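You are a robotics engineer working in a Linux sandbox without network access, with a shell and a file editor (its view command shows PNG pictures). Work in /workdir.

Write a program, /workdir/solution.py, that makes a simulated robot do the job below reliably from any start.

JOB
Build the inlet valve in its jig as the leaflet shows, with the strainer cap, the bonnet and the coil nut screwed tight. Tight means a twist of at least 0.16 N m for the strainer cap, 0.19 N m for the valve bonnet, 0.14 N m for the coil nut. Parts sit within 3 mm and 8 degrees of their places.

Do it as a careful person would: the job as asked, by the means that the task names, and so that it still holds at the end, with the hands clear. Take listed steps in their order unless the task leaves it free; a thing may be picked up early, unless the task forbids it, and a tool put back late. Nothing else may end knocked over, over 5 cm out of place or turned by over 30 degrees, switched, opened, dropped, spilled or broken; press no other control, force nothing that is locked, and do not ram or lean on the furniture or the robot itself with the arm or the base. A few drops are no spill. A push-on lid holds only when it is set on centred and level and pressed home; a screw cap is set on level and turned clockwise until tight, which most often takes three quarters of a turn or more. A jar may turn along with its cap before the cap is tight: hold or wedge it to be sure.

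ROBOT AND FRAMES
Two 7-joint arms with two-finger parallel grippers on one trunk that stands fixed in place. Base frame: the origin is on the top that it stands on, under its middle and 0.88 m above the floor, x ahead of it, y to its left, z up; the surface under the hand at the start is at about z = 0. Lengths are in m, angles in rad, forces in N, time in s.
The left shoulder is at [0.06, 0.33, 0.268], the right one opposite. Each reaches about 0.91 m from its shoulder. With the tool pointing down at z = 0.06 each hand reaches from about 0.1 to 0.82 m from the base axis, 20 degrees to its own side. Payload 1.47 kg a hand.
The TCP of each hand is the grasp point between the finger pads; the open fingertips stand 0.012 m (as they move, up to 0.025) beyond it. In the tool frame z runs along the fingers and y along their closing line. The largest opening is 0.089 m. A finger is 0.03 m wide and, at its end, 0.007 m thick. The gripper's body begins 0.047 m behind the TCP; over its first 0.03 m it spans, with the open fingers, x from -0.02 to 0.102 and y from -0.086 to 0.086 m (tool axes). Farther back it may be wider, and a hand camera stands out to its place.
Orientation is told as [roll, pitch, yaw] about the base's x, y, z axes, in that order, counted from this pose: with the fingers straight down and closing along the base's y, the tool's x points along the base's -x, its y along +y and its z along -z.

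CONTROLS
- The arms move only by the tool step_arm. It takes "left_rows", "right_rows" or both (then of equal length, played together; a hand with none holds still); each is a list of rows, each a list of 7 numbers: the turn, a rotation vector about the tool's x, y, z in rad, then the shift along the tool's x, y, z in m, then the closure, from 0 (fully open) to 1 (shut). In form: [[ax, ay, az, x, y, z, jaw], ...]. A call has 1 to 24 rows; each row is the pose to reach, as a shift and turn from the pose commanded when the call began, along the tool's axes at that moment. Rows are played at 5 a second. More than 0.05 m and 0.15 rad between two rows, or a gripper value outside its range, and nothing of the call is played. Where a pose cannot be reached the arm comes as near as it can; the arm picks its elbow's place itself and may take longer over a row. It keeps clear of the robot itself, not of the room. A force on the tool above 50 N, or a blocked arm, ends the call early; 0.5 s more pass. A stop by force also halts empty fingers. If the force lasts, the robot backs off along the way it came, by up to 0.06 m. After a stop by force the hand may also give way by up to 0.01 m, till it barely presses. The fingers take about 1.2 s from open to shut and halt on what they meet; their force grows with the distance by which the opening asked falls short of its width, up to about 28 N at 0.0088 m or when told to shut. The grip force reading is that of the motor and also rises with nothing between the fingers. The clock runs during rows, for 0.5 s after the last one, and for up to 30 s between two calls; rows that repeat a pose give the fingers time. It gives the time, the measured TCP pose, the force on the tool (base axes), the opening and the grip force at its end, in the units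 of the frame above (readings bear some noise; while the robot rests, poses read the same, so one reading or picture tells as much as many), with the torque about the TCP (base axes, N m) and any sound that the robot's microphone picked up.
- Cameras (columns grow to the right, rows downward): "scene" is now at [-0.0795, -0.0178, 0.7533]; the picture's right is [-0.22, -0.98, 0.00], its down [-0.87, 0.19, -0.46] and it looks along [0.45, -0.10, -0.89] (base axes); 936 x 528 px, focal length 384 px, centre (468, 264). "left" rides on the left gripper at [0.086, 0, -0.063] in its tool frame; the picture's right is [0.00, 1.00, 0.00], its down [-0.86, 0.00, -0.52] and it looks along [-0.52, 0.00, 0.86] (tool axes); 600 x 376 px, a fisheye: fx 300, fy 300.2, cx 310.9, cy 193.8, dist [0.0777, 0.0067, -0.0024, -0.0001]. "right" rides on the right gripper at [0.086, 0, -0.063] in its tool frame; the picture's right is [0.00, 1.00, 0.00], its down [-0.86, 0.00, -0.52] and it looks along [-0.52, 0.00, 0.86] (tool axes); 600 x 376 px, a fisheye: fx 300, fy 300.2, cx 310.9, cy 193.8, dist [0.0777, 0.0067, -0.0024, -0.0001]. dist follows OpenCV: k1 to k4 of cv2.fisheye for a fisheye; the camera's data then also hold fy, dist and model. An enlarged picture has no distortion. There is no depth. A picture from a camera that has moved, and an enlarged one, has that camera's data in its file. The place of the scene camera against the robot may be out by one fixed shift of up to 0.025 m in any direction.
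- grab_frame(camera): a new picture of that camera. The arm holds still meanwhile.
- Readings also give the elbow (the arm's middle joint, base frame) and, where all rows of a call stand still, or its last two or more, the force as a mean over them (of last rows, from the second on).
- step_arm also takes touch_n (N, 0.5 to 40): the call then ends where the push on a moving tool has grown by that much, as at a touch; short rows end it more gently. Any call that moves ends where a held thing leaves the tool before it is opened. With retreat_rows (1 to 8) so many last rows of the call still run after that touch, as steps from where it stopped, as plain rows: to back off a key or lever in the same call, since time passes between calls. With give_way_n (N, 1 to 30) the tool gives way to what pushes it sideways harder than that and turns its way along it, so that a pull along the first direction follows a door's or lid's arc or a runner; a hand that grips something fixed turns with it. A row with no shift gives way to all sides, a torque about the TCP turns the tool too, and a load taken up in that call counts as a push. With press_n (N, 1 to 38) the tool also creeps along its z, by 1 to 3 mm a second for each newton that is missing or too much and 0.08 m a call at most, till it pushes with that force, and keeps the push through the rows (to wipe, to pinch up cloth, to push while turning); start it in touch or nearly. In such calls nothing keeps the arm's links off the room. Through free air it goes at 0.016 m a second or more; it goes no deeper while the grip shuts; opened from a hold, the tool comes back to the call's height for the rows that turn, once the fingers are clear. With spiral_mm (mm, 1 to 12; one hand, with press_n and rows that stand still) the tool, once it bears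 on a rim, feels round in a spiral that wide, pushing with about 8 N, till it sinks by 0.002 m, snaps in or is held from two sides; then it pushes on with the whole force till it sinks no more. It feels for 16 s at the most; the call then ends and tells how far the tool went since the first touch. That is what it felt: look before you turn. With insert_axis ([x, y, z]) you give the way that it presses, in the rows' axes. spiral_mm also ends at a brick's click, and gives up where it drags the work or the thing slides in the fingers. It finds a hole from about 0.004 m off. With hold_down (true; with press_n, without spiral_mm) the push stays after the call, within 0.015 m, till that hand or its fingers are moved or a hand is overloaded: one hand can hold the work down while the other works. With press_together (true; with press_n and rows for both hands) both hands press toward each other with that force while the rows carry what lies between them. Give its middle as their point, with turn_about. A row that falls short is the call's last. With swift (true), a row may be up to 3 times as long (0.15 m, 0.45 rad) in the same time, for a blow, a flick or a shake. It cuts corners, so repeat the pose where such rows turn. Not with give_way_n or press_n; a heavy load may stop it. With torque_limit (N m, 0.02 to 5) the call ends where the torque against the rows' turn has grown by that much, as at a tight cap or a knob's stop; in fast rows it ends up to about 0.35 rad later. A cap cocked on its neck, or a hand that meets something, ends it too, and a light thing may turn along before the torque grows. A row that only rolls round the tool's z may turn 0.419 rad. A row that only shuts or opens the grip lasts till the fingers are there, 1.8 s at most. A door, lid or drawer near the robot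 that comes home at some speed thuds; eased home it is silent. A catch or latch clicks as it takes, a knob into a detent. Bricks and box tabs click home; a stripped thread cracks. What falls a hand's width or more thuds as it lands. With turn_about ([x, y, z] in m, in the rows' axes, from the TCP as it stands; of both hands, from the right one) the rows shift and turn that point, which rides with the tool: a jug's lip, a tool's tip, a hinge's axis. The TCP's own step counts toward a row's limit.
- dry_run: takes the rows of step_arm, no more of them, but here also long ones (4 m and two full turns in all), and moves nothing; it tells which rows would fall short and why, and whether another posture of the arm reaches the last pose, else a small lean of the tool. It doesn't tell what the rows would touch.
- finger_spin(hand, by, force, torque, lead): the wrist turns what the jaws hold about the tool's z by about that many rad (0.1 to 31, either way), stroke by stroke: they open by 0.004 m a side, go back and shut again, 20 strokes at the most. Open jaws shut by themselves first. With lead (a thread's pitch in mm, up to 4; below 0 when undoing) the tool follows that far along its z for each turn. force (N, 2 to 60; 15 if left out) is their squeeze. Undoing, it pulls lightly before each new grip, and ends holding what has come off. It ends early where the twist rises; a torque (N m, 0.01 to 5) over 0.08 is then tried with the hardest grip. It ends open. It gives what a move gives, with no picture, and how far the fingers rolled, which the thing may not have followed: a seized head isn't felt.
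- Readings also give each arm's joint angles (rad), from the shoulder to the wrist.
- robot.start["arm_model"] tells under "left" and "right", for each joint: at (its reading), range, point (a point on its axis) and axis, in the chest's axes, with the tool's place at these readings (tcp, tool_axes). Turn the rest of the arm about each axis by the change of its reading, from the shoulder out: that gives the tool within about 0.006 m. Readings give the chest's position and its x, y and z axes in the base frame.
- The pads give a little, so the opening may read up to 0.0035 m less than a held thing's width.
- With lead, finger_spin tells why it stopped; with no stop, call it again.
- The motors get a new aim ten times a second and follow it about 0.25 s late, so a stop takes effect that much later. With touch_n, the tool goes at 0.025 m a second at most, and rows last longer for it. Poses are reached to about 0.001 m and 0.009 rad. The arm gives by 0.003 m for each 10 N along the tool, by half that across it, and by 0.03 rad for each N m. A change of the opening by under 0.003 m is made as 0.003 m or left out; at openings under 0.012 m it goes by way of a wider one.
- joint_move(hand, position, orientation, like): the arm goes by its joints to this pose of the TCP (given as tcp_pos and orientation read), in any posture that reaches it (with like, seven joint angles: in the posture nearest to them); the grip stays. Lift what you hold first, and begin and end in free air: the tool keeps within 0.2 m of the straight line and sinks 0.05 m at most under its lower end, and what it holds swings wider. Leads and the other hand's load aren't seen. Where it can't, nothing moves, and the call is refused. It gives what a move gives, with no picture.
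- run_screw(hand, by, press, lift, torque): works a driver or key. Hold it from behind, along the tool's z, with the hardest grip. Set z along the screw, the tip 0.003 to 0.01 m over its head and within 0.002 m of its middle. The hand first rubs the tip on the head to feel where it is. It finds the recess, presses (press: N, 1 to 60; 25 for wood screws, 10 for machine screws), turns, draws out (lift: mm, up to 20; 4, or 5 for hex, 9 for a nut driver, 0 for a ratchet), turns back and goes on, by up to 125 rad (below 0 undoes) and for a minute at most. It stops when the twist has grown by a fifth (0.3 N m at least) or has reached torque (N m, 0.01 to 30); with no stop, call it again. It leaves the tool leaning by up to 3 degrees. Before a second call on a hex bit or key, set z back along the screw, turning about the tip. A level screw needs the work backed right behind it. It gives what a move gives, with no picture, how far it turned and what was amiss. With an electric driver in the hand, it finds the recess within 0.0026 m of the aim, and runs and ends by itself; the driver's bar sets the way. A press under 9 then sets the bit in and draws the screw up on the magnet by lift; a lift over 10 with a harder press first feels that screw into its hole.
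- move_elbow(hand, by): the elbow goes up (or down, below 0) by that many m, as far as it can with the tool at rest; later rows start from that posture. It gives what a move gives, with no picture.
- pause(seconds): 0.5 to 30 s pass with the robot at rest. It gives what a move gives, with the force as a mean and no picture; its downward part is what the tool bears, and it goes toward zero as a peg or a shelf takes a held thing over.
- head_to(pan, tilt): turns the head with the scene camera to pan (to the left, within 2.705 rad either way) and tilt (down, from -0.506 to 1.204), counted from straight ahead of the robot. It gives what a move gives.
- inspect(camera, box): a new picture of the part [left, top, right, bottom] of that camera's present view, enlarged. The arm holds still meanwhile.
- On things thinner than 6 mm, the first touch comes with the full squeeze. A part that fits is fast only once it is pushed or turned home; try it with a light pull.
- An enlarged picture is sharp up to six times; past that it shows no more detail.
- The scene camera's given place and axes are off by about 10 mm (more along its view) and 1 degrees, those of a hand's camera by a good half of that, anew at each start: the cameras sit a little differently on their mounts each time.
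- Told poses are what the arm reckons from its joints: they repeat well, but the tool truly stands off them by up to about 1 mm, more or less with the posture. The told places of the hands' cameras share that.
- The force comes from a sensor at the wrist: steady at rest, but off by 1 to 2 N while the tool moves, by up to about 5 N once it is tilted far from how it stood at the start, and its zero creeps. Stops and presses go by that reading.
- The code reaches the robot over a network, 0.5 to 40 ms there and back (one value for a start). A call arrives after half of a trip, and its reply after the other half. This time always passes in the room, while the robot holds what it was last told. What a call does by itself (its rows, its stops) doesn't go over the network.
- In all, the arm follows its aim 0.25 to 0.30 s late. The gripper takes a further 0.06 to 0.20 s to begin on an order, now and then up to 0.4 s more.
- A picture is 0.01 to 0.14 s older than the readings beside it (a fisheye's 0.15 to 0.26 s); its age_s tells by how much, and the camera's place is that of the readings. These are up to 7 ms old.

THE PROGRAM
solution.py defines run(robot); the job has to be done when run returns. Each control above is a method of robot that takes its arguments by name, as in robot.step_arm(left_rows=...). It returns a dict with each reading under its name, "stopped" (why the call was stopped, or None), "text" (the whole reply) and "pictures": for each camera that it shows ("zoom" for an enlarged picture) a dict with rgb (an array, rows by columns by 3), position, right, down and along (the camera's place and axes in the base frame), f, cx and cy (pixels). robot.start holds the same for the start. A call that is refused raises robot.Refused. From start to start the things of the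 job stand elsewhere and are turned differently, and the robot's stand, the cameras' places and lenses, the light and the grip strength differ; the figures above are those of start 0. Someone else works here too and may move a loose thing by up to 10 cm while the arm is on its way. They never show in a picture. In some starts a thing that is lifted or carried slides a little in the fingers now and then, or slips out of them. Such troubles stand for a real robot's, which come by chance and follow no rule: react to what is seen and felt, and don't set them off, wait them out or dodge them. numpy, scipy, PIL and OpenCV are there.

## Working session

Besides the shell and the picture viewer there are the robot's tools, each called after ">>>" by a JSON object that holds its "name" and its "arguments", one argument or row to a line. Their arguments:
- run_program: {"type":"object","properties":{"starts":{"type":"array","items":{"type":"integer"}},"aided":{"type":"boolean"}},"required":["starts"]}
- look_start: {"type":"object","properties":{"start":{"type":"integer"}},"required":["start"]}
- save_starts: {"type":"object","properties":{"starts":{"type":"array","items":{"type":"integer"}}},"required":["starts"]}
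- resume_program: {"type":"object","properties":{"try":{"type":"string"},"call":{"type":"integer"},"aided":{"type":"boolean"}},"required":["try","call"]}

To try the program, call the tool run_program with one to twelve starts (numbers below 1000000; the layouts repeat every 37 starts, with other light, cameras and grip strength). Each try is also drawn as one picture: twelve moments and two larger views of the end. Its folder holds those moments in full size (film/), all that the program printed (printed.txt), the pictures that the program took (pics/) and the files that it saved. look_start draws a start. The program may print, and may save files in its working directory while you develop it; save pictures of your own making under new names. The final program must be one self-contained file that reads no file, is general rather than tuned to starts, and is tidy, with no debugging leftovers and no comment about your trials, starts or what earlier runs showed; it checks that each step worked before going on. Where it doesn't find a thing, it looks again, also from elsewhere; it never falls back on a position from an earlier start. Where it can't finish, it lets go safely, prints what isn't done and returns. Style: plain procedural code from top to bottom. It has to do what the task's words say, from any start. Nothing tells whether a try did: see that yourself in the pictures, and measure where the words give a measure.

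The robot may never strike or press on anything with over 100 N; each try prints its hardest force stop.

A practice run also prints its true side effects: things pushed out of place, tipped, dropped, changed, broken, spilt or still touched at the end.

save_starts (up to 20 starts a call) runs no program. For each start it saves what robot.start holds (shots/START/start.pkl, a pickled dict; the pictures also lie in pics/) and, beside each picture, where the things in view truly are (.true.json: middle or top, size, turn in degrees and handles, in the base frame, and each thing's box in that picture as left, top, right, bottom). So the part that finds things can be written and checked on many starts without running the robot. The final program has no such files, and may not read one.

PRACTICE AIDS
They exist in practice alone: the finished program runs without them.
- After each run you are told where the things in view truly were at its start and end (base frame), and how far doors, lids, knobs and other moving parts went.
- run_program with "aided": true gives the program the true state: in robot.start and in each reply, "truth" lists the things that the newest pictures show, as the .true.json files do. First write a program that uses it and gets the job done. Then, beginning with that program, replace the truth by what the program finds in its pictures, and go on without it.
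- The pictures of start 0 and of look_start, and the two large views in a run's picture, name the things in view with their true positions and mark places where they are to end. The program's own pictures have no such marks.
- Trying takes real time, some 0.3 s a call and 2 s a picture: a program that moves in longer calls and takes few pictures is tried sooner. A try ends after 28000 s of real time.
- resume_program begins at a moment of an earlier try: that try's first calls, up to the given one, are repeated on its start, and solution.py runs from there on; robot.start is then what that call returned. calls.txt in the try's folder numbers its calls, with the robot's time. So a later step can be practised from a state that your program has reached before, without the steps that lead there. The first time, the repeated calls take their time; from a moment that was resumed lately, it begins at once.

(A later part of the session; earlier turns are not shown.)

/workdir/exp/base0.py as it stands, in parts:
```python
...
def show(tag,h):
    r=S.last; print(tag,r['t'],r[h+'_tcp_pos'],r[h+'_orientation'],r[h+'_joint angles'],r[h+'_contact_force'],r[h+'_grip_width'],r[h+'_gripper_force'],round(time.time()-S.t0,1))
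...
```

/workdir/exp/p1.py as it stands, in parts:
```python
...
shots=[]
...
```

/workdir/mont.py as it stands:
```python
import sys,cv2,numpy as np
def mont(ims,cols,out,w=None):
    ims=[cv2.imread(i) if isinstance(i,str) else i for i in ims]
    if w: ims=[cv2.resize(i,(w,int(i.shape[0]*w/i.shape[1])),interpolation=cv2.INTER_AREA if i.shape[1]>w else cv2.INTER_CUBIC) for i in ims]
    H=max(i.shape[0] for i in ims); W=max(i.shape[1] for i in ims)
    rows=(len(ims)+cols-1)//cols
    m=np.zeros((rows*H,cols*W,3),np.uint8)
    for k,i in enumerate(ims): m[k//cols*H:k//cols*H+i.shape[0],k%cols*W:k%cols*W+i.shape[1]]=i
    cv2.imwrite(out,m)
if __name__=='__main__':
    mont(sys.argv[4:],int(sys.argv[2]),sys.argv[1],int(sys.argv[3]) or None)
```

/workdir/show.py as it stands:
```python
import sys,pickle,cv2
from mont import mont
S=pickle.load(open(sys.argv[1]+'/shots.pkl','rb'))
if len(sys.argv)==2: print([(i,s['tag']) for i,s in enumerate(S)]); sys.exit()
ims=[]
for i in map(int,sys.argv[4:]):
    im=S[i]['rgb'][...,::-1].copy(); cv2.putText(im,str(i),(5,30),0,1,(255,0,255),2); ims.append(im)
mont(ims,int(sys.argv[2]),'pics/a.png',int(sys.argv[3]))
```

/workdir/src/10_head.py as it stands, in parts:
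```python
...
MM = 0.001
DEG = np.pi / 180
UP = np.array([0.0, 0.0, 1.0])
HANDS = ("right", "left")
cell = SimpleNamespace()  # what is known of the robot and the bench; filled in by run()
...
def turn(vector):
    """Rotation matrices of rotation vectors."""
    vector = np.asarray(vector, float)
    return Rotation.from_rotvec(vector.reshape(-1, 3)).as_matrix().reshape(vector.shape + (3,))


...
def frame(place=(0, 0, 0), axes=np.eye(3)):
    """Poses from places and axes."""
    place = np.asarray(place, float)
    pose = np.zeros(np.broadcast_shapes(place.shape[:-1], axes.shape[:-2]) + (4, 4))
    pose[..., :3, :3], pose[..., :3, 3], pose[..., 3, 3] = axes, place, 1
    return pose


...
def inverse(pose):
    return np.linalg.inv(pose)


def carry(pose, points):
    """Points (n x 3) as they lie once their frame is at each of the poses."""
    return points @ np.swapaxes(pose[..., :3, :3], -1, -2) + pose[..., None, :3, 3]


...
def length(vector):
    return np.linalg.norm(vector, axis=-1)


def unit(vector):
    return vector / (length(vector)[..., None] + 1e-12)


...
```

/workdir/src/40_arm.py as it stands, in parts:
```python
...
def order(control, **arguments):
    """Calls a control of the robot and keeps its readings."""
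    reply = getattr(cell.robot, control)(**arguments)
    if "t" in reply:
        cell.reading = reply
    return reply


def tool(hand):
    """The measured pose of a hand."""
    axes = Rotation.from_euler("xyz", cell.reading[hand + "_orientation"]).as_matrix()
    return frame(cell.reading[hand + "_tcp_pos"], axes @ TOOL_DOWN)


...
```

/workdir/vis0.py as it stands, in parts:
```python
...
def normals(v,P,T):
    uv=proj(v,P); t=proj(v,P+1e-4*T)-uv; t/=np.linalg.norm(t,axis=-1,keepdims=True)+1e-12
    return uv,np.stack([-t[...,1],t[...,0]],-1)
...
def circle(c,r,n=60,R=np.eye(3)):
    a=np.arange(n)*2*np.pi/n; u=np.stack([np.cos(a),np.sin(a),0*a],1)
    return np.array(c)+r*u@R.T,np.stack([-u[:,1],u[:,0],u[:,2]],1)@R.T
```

View /workdir/pics/b.png

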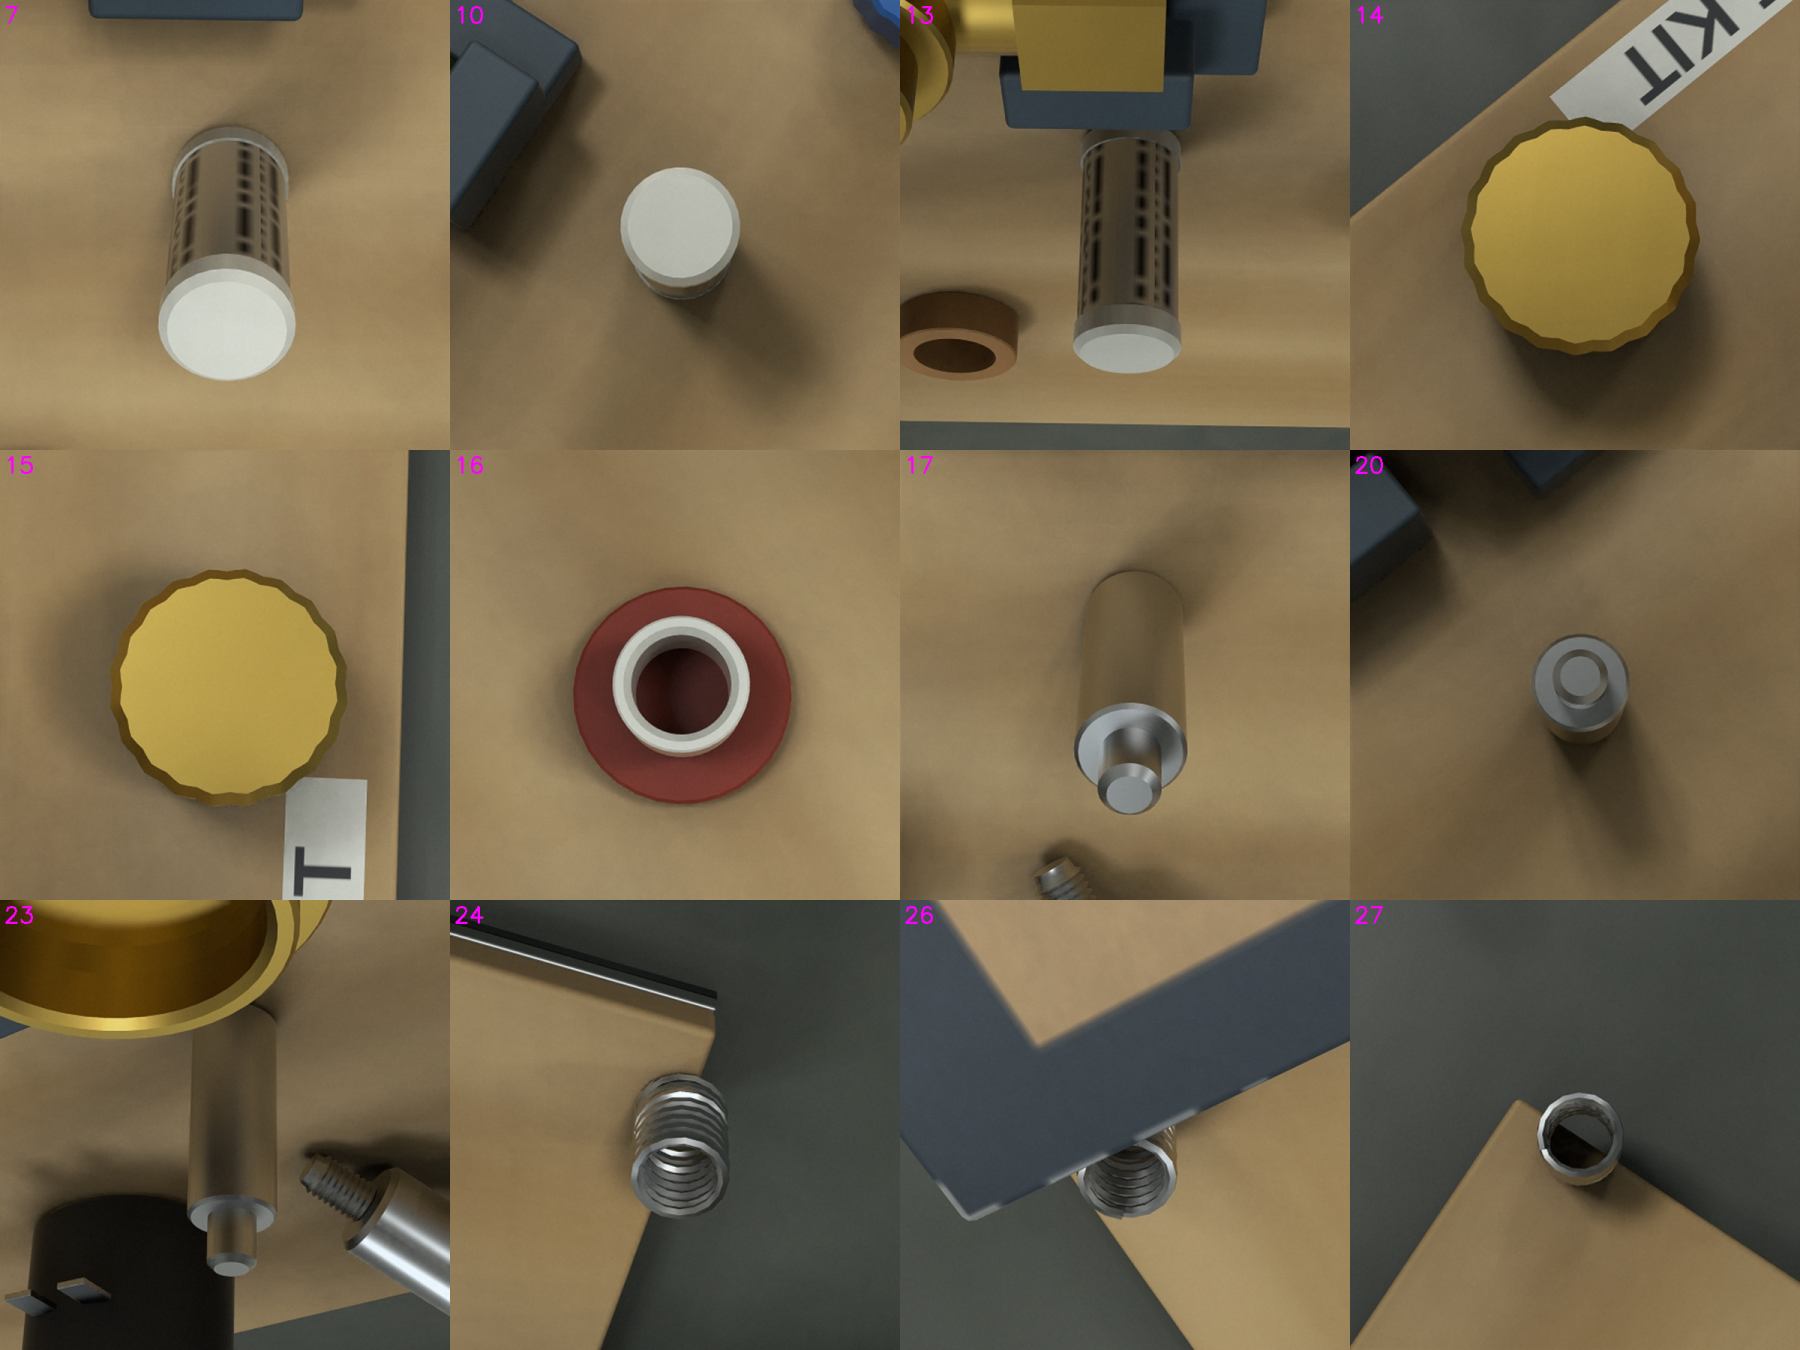

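View /workdir/pics/a.png

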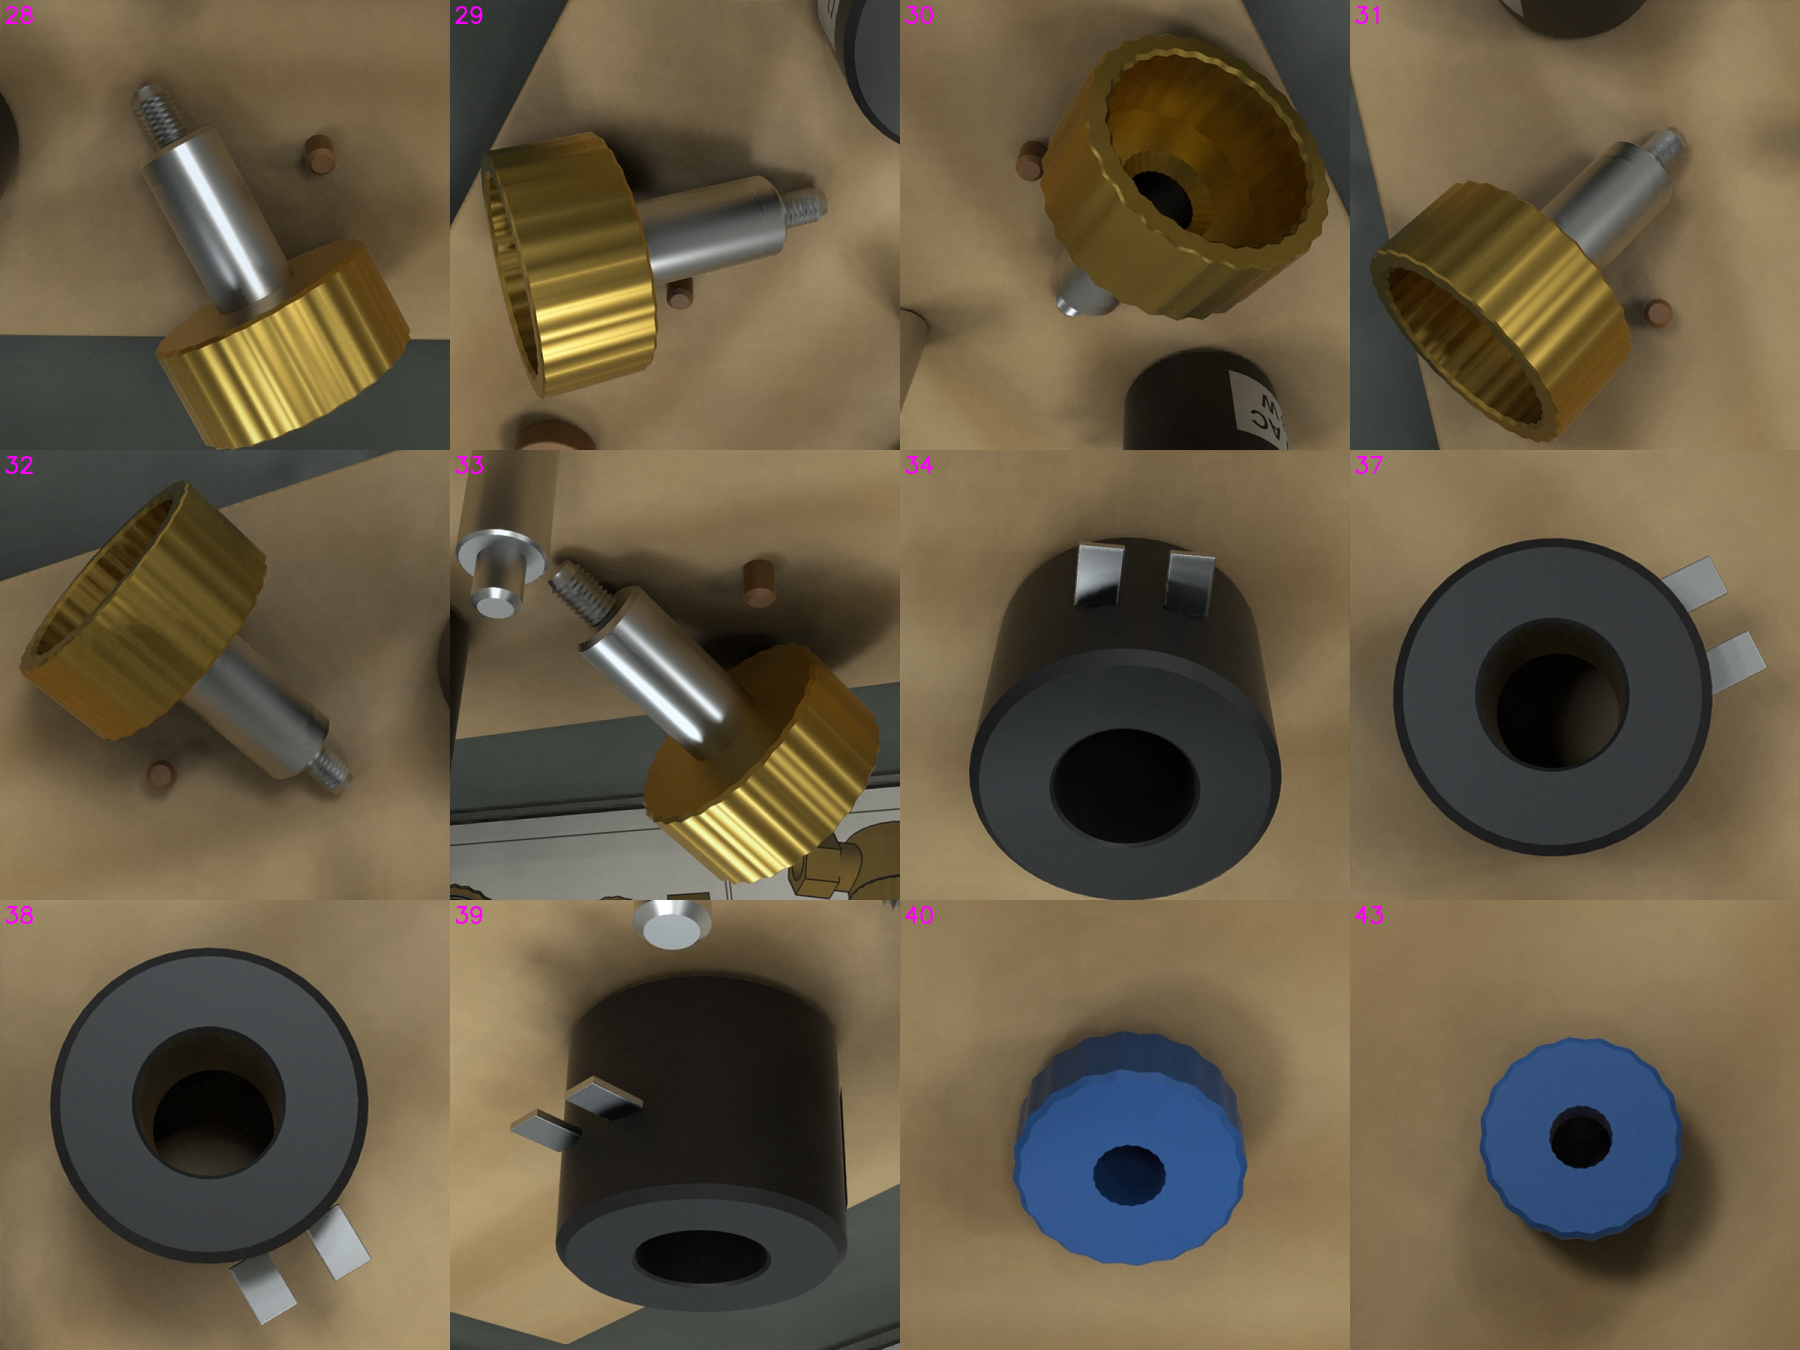

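```bash
cd /workdir; python3 - <<'E'
import pickle,cv2
from mont import mont
L=[('012_start23',[7,8,10,11,12]),('012_start16',[9]),('012_start4',[7,8]),('012_start0',[7,8]),('011_start33',[48,50])]
ims=[]
for r,ii in L:
    S=pickle.load(open(f'runs/{r}/shots.pkl','rb'))
    for i in ii:
        im=S[i]['rgb'][...,::-1].copy(); cv2.putText(im,f'{r[9:]}:{i}',(5,30),0,1,(255,0,255),2); ims.append(im)
mont(ims,4,'pics/a.png',450)
E
```

```text
(no output)
```

View /workdir/pics/a.png

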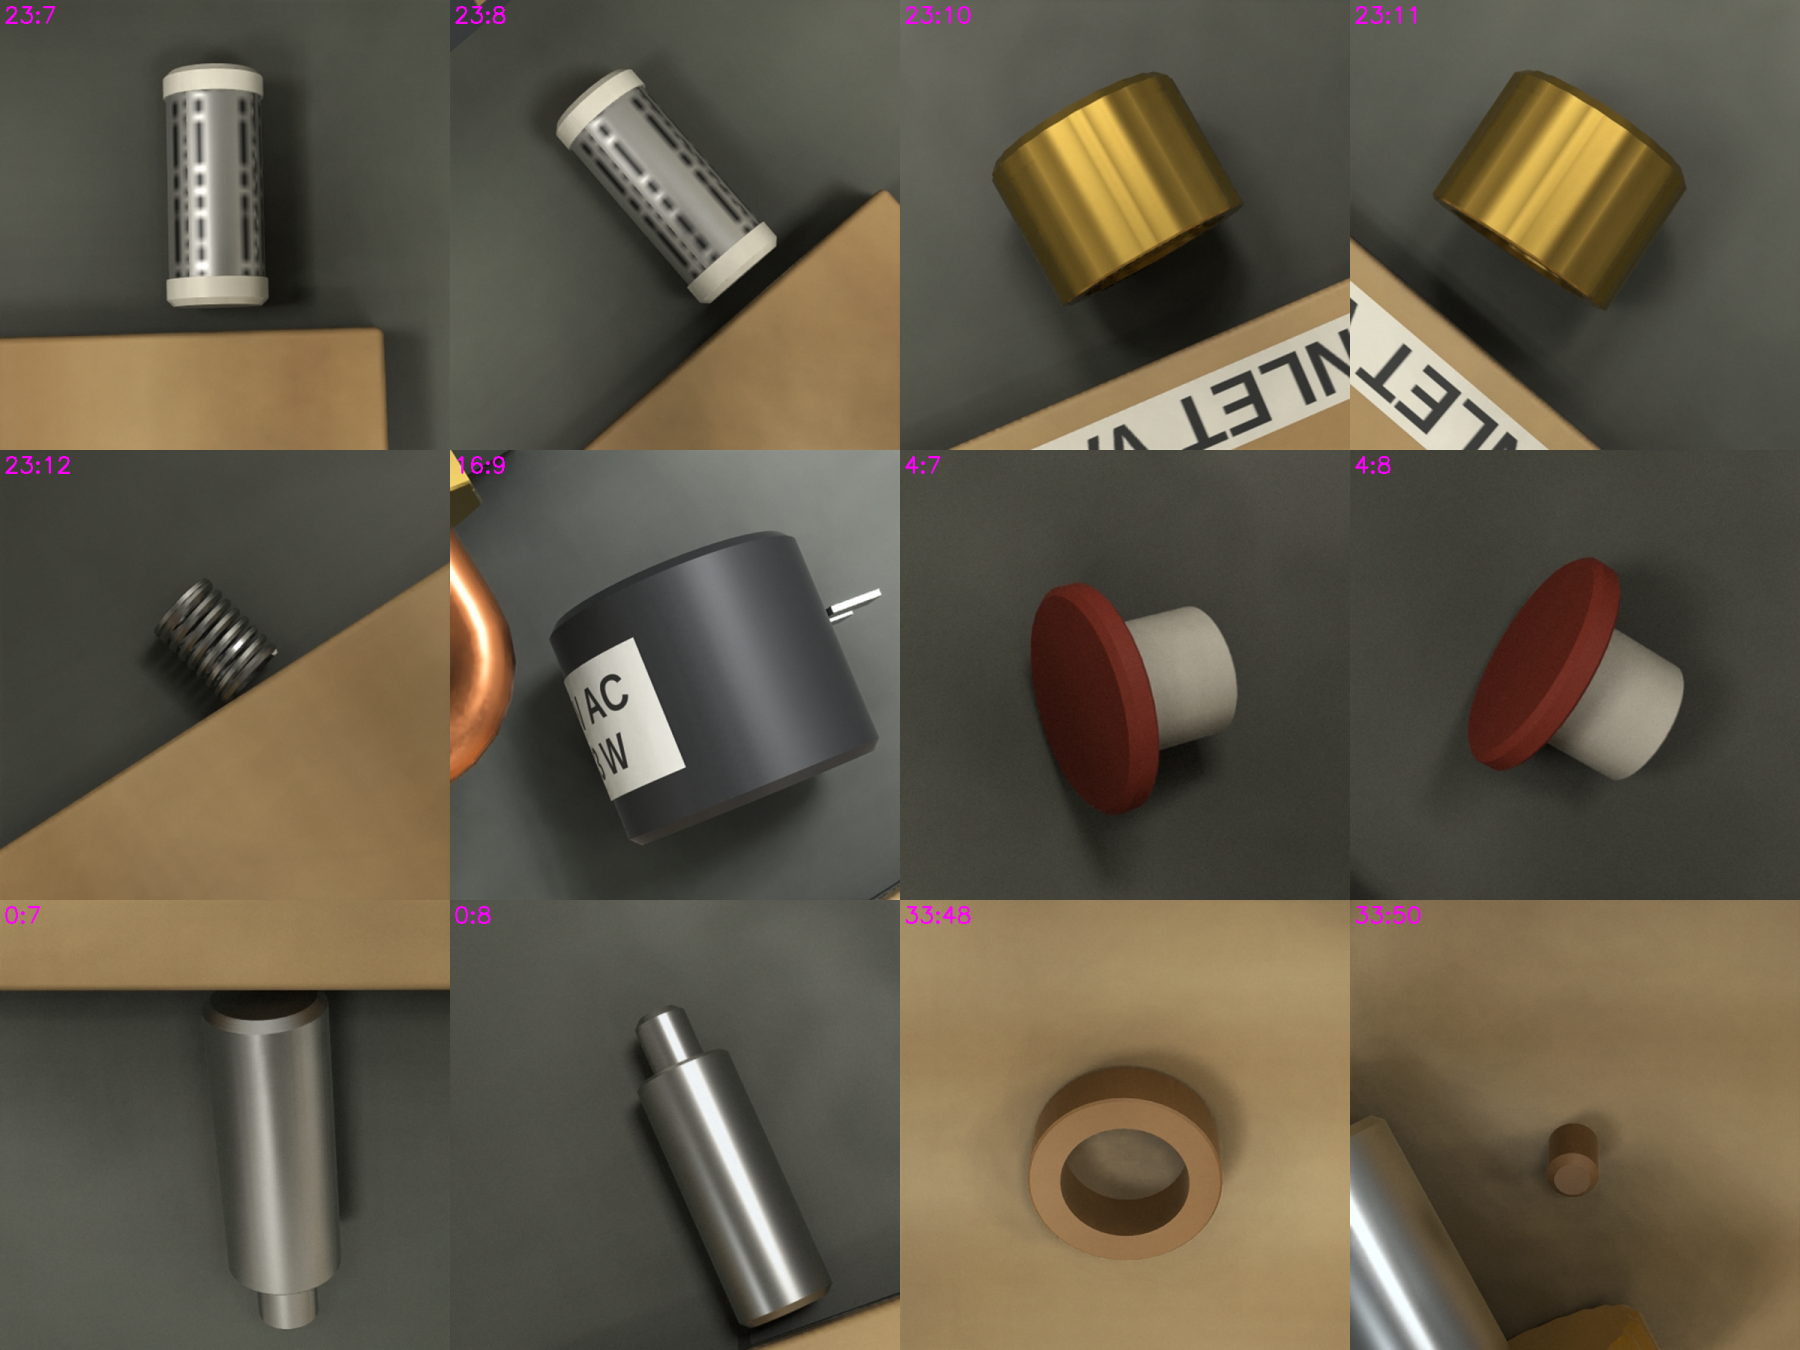

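```bash
cd /workdir
cat > src/20_parts.py <<'E'


# ---------------------------------------------------------------- parts

# Colour of each finish and its spread, as logarithms of red/green, blue/green and brightness
# against the wood of the kit board.
FINISHES = {
    "brass": ((0.05, -0.50, -0.10), (0.16, 0.26, 1.00)),
    "steel": ((-0.12, 0.25, -0.10), (0.12, 0.25, 1.00)),
    "white": ((-0.17, 0.30, 0.30), (0.10, 0.14, 0.45)),
    "black": ((-0.17, 0.40, -0.90), (0.12, 0.25, 0.50)),
    "red": ((0.45, 0.30, -0.70), (0.20, 0.20, 0.70)),
    "blue": ((-0.55, 0.80, -0.30), (0.20, 0.25, 0.70)),
}


def revolved(*section, spacing=2.0):
    """Sample points of a body of revolution, about its middle.

    The section lists the corners of its half cross-section anticlockwise in mm: radius, height and,
    where it changes, the finish of the faces from there on.
    """
    corners = np.array([corner[:2] for corner in section], float)
    half = corners[:, 1].max() / 2
    corners[:, 1] -= half
    rims, flanks, skin = [], [], []
    for corner, start, end in zip(section, corners, np.roll(corners, -1, 0)):
        finish = list(FINISHES).index(corner[2]) if len(corner) > 2 else finish
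        size, normal = length(end - start), unit(end - start)[::-1] * [1, -1]
        count = int(2 * np.pi * start[0] / spacing)
        rims += [(*start, 2 * np.pi * (step + 0.5) / count) for step in range(count)]
        count = round(size / spacing) if abs(normal[0]) > 0.2 and start[0] + end[0] else 0
        flanks += [(*(start + (end - start) * (step + 0.5) / count), *normal) for step in range(count)]
        count = int(np.pi * (start[0] + end[0]) * size / (2 * spacing) ** 2)
        skin += [(*(start + (end - start) * (step + 0.5) / count), *normal, 2.4 * step, finish)
                 for step in range(count)]
    inside = np.zeros((1600, 600), np.uint8)
    cv2.fillPoly(inside, [np.int32(corners * 10 + [0, 800])], 1)
    return SimpleNamespace(corners=corners * MM, half=half * MM, radius=corners[:, 0].max() * MM,
                           spacing=spacing * MM, inside=cv2.erode(inside, np.ones((5, 5))),
                           rims=np.array(rims) * [MM, MM, 1], flanks=np.array(flanks) * [MM, MM, 1, 1],
                           skin=np.array(skin) * [MM, MM, 1, 1, 1, 1], lines=np.zeros((0, 2, 3)))


def polar(radius, angle, height):
    return np.stack(np.broadcast_arrays(radius * np.cos(angle), radius * np.sin(angle), height), -1)


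def unhidden(part, points, eyes):
    """Which points of a part aren't hidden by the part itself; all in its own axes."""
    reach = np.arange(0.8 * MM, 2 * max(part.radius, part.half), 0.7 * part.spacing, dtype=np.float32)
    x, y, z = np.moveaxis(np.float32(points)[..., None] + np.float32(unit(eyes - points))[..., None] * reach, -2, 0)
    rows, columns = np.int32(z * 1e4 + 800), np.int32(np.hypot(x, y) * 1e4)
    return ~part.inside[rows.clip(0, 1599), columns.clip(0, 599)].any(-1)


def outline(part, poses, eye):
    """Points on the edges of a part as seen from a place: points, directions and which are in sight."""
    eyes = carry(inverse(poses), eye[None])
    radius, height, out, up = np.tile(part.flanks, (2, 1)).T
    cosine = (radius - (eyes[..., 2] - height) * up / out) / (length(eyes[..., :2]) + 1e-9)
    angle = np.arctan2(eyes[..., 1], eyes[..., 0])
    angle = angle + np.arccos(cosine.clip(-1, 1)) * np.repeat([1, -1], len(part.flanks))
    fixed = np.r_[np.stack([polar(part.rims[:, 0], part.rims[:, 2], part.rims[:, 1]),
                            polar(1, part.rims[:, 2] + np.pi / 2, 0)], 1), part.lines]
    fixed = np.broadcast_to(fixed, poses.shape[:-2] + fixed.shape)
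    points = np.concatenate([polar(radius, angle, height), fixed[..., 0, :]], -2)
    ways = np.concatenate([polar(-up, angle, out), fixed[..., 1, :]], -2)
    seen = unhidden(part, points, eyes)
    seen[..., :len(radius)] &= np.abs(cosine) < 1
    axes = np.swapaxes(poses[..., :3, :3], -1, -2)
    return points @ axes + poses[..., None, :3, 3], ways @ axes, seen


def surface(part, poses, eye):
    """Points on the faces of a part, and how squarely each is seen from a place."""
    eyes = carry(inverse(poses), eye[None])
    radius, height, out, up, angle, _ = part.skin.T
    points = polar(radius, angle, height)
    facing = (polar(out, angle, up) * unit(eyes - points)).sum(-1).clip(0)
    return carry(poses, points), facing * unhidden(part, points, eyes)
E
cat > src/50_sight.py <<'E'


# ---------------------------------------------------------------- pictures

CAMERA = frame([0.086, 0, -0.063], turn([0, -0.5411, 0]) @ turn(90 * DEG * UP))  # in tool axes


def fisheye_pixels(lens, points):
    """Pixels of points, given in the axes of a hand camera."""
    off_axis = length(points[..., :2]) + 1e-9
    angle = np.arctan2(off_axis, points[..., 2])
    bent = angle * np.polyval(np.r_[lens["dist"][::-1], 1], angle ** 2)
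    return points[..., :2] * (bent / off_axis)[..., None] * [lens["f"], lens["fy"]] + [lens["cx"], lens["cy"]]


def photograph(hand, target, radius):
    """An enlarged picture of the ball around a place, from a hand at rest."""
    lens = cell.robot.start["pictures"][hand]
    local = carry(inverse(tool(hand) @ cell.mount[hand]), target[None])[0]
    half = np.clip(lens["f"] * radius / length(local), 40, 180)
    middle = fisheye_pixels(lens, local).clip(half, np.array(lens["rgb"].shape[1::-1]) - 1 - half)
    box = np.r_[middle - half, middle + half].round().astype(int).tolist()
    picture = order("inspect", camera=hand, box=box)["pictures"]["zoom"]
    return SimpleNamespace(hand=hand, tool=tool(hand), rgb=picture["rgb"], focal=picture["f"],
                           centre=np.array([picture["cx"], picture["cy"]]), range=length(local))


def tones(rgb):
    """Logarithms of red/green, blue/green and brightness."""
    red, green, blue = np.moveaxis(np.log(np.float32(rgb) + 15), -1, 0)
    return np.stack([red - green, blue - green, green], -1)


def study(shot, pixel):
    """Maps of the edges and finishes in a picture, at so many metres a pixel."""
    side = min(round(len(shot.rgb) * shot.range / shot.focal / pixel), len(shot.rgb))
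    scale = side / len(shot.rgb)
    rgb = cv2.resize(np.float32(shot.rgb), (side, side), interpolation=cv2.INTER_AREA)
    levels = cv2.GaussianBlur(np.log(rgb + 25), (0, 0), 0.7)
    across, down = cv2.Sobel(levels, -1, 1, 0, scale=1 / 8), cv2.Sobel(levels, -1, 0, 1, scale=1 / 8)
    tensor = np.dstack([across ** 2 - down ** 2, 2 * across * down, across ** 2 + down ** 2])
    tensor = tensor.reshape(side, side, 3, 3).sum(-1)
    grain = max(6 * np.median(tensor[..., 2]), 0.03 ** 2)
    soft = cv2.GaussianBlur(tensor, (0, 0), 0.7)
    colour = tones(rgb) - cell.wood[shot.hand]
    maps = [soft[..., 0] / (soft[..., 2] + grain), soft[..., 1] / (soft[..., 2] + grain)]
    maps += [1 / (1 + ((((colour - mean) / spread) ** 2).sum(-1) / 4) ** 2) for mean, spread in FINISHES.values()]
    return SimpleNamespace(pose=shot.tool @ cell.mount[shot.hand], focal=shot.focal * scale, tensor=tensor,
                           centre=(shot.centre + 0.5) * scale - 0.5, grain=grain, maps=np.float32(maps))


def project(view, points):
    local = (points - view.pose[:3, 3]) @ view.pose[:3, :3]
    return view.centre + view.focal * local[..., :2] / local[..., 2:]


def rays(view, pixels):
    """Directions from the camera through pixels."""
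    local = np.concatenate([(pixels - view.centre) / view.focal, np.ones(pixels.shape[:-1] + (1,))], -1)
    return unit(local @ view.pose[:3, :3].T)


def in_frame(view, pixels):
    return ((pixels > 1) & (pixels < len(view.tensor) - 2)).all(-1)


def sample(image, pixels):
    flat = np.float32(pixels).reshape(-1, 2)
    padded = np.r_[flat, np.zeros((-len(flat) % 1024, 2), np.float32)].reshape(-1, 1024, 2)
    values = cv2.remap(image, padded, None, cv2.INTER_LINEAR).reshape(-1, *image.shape[2:])
    return values[:len(flat)].reshape(pixels.shape[:-1] + image.shape[2:])


def traced(view, points, ways):
    """Pixels of edge points, the normals there, and how far each piece of edge is foreshortened."""
    pixels = project(view, points)
    step = project(view, points + 0.1 * MM * ways) - pixels
    squarely = length(np.cross(ways, unit(points - view.pose[:3, 3])))
    return pixels, unit(step)[..., ::-1] * [-1, 1], squarely


def doubled(normals):
    """Cosine and sine of twice the normals' angle, which is how the edge maps tell directions."""
    return np.stack([normals[..., 0] ** 2 - normals[..., 1] ** 2, 2 * normals[..., 0] * normals[..., 1]], -1)


def nearest_edges(view, pixels, normals, gate):
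    """How far along its normal each point is from a likely edge of its direction, and how clear that is."""
    steps = np.arange(-np.ceil(gate) - 2, np.ceil(gate) + 2.1)
    tensor = sample(view.tensor, pixels[..., None, :] + steps[:, None] * normals[..., None, :])
    aligned = (tensor[..., :2] * doubled(normals)[..., None, :]).sum(-1)
    power = np.log((aligned + tensor[..., 2]).clip(1e-9))
    before, here, after = power[..., :-2], power[..., 1:-1], power[..., 2:]
    offsets = steps[1:-1] + (0.5 * (before - after) / np.minimum(before - 2 * here + after, -1e-6)).clip(-1, 1)
    clarity = (aligned / (tensor[..., 2] + view.grain))[..., 1:-1].clip(0) * ((here >= before) & (here > after))
    clarity = clarity * np.exp(-(offsets / gate) ** 2)
    best = clarity.argmax(-1)[..., None]
    return np.take_along_axis(offsets, best, -1)[..., 0], np.take_along_axis(clarity, best, -1)[..., 0]
E
cat > dev.py <<'E'
import glob,pickle,sys,json,time
from types import SimpleNamespace as NS
for f in sorted(glob.glob('/workdir/src/*.py')): exec(compile(open(f).read(),f,'exec'),globals())
from mont import mont
np.set_printoptions(suppress=True,linewidth=170,precision=4)
def loadshots(run):
    out=[]
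    for s in pickle.load(open(f'/workdir/runs/{run}/shots.pkl','rb')):
        if isinstance(s,dict):
            s=NS(hand=s['hand'],tool=s['tcp'],rgb=s['rgb'],focal=s['f'],centre=np.array([s['cx'],s['cy']]),range=length((s['tcp']@CAMERA)[:3,3]-s['target']),tag=s['tag'],target=s['target'])
        out.append(s)
    return out
def overlay(shot,items,col=(255,0,255),im=None):
    v=NS(pose=shot.tool@cell.mount[shot.hand],focal=shot.focal,centre=shot.centre)
    im=shot.rgb[...,::-1].copy() if im is None else im
    for part,pose in items:
        P,W,seen=outline(part,pose,v.pose[:3,3])
        for u in project(v,P)[seen]: cv2.circle(im,tuple(np.round(u*8).astype(int)),9,col,-1,cv2.LINE_AA,3)
    return im
cell.mount={h:CAMERA for h in HANDS}; cell.wood={h:np.zeros(3) for h in HANDS}
E
python3 show.py runs/011_start33 3 600 0 2 4 5 6 3
```

```text
(no output)
```

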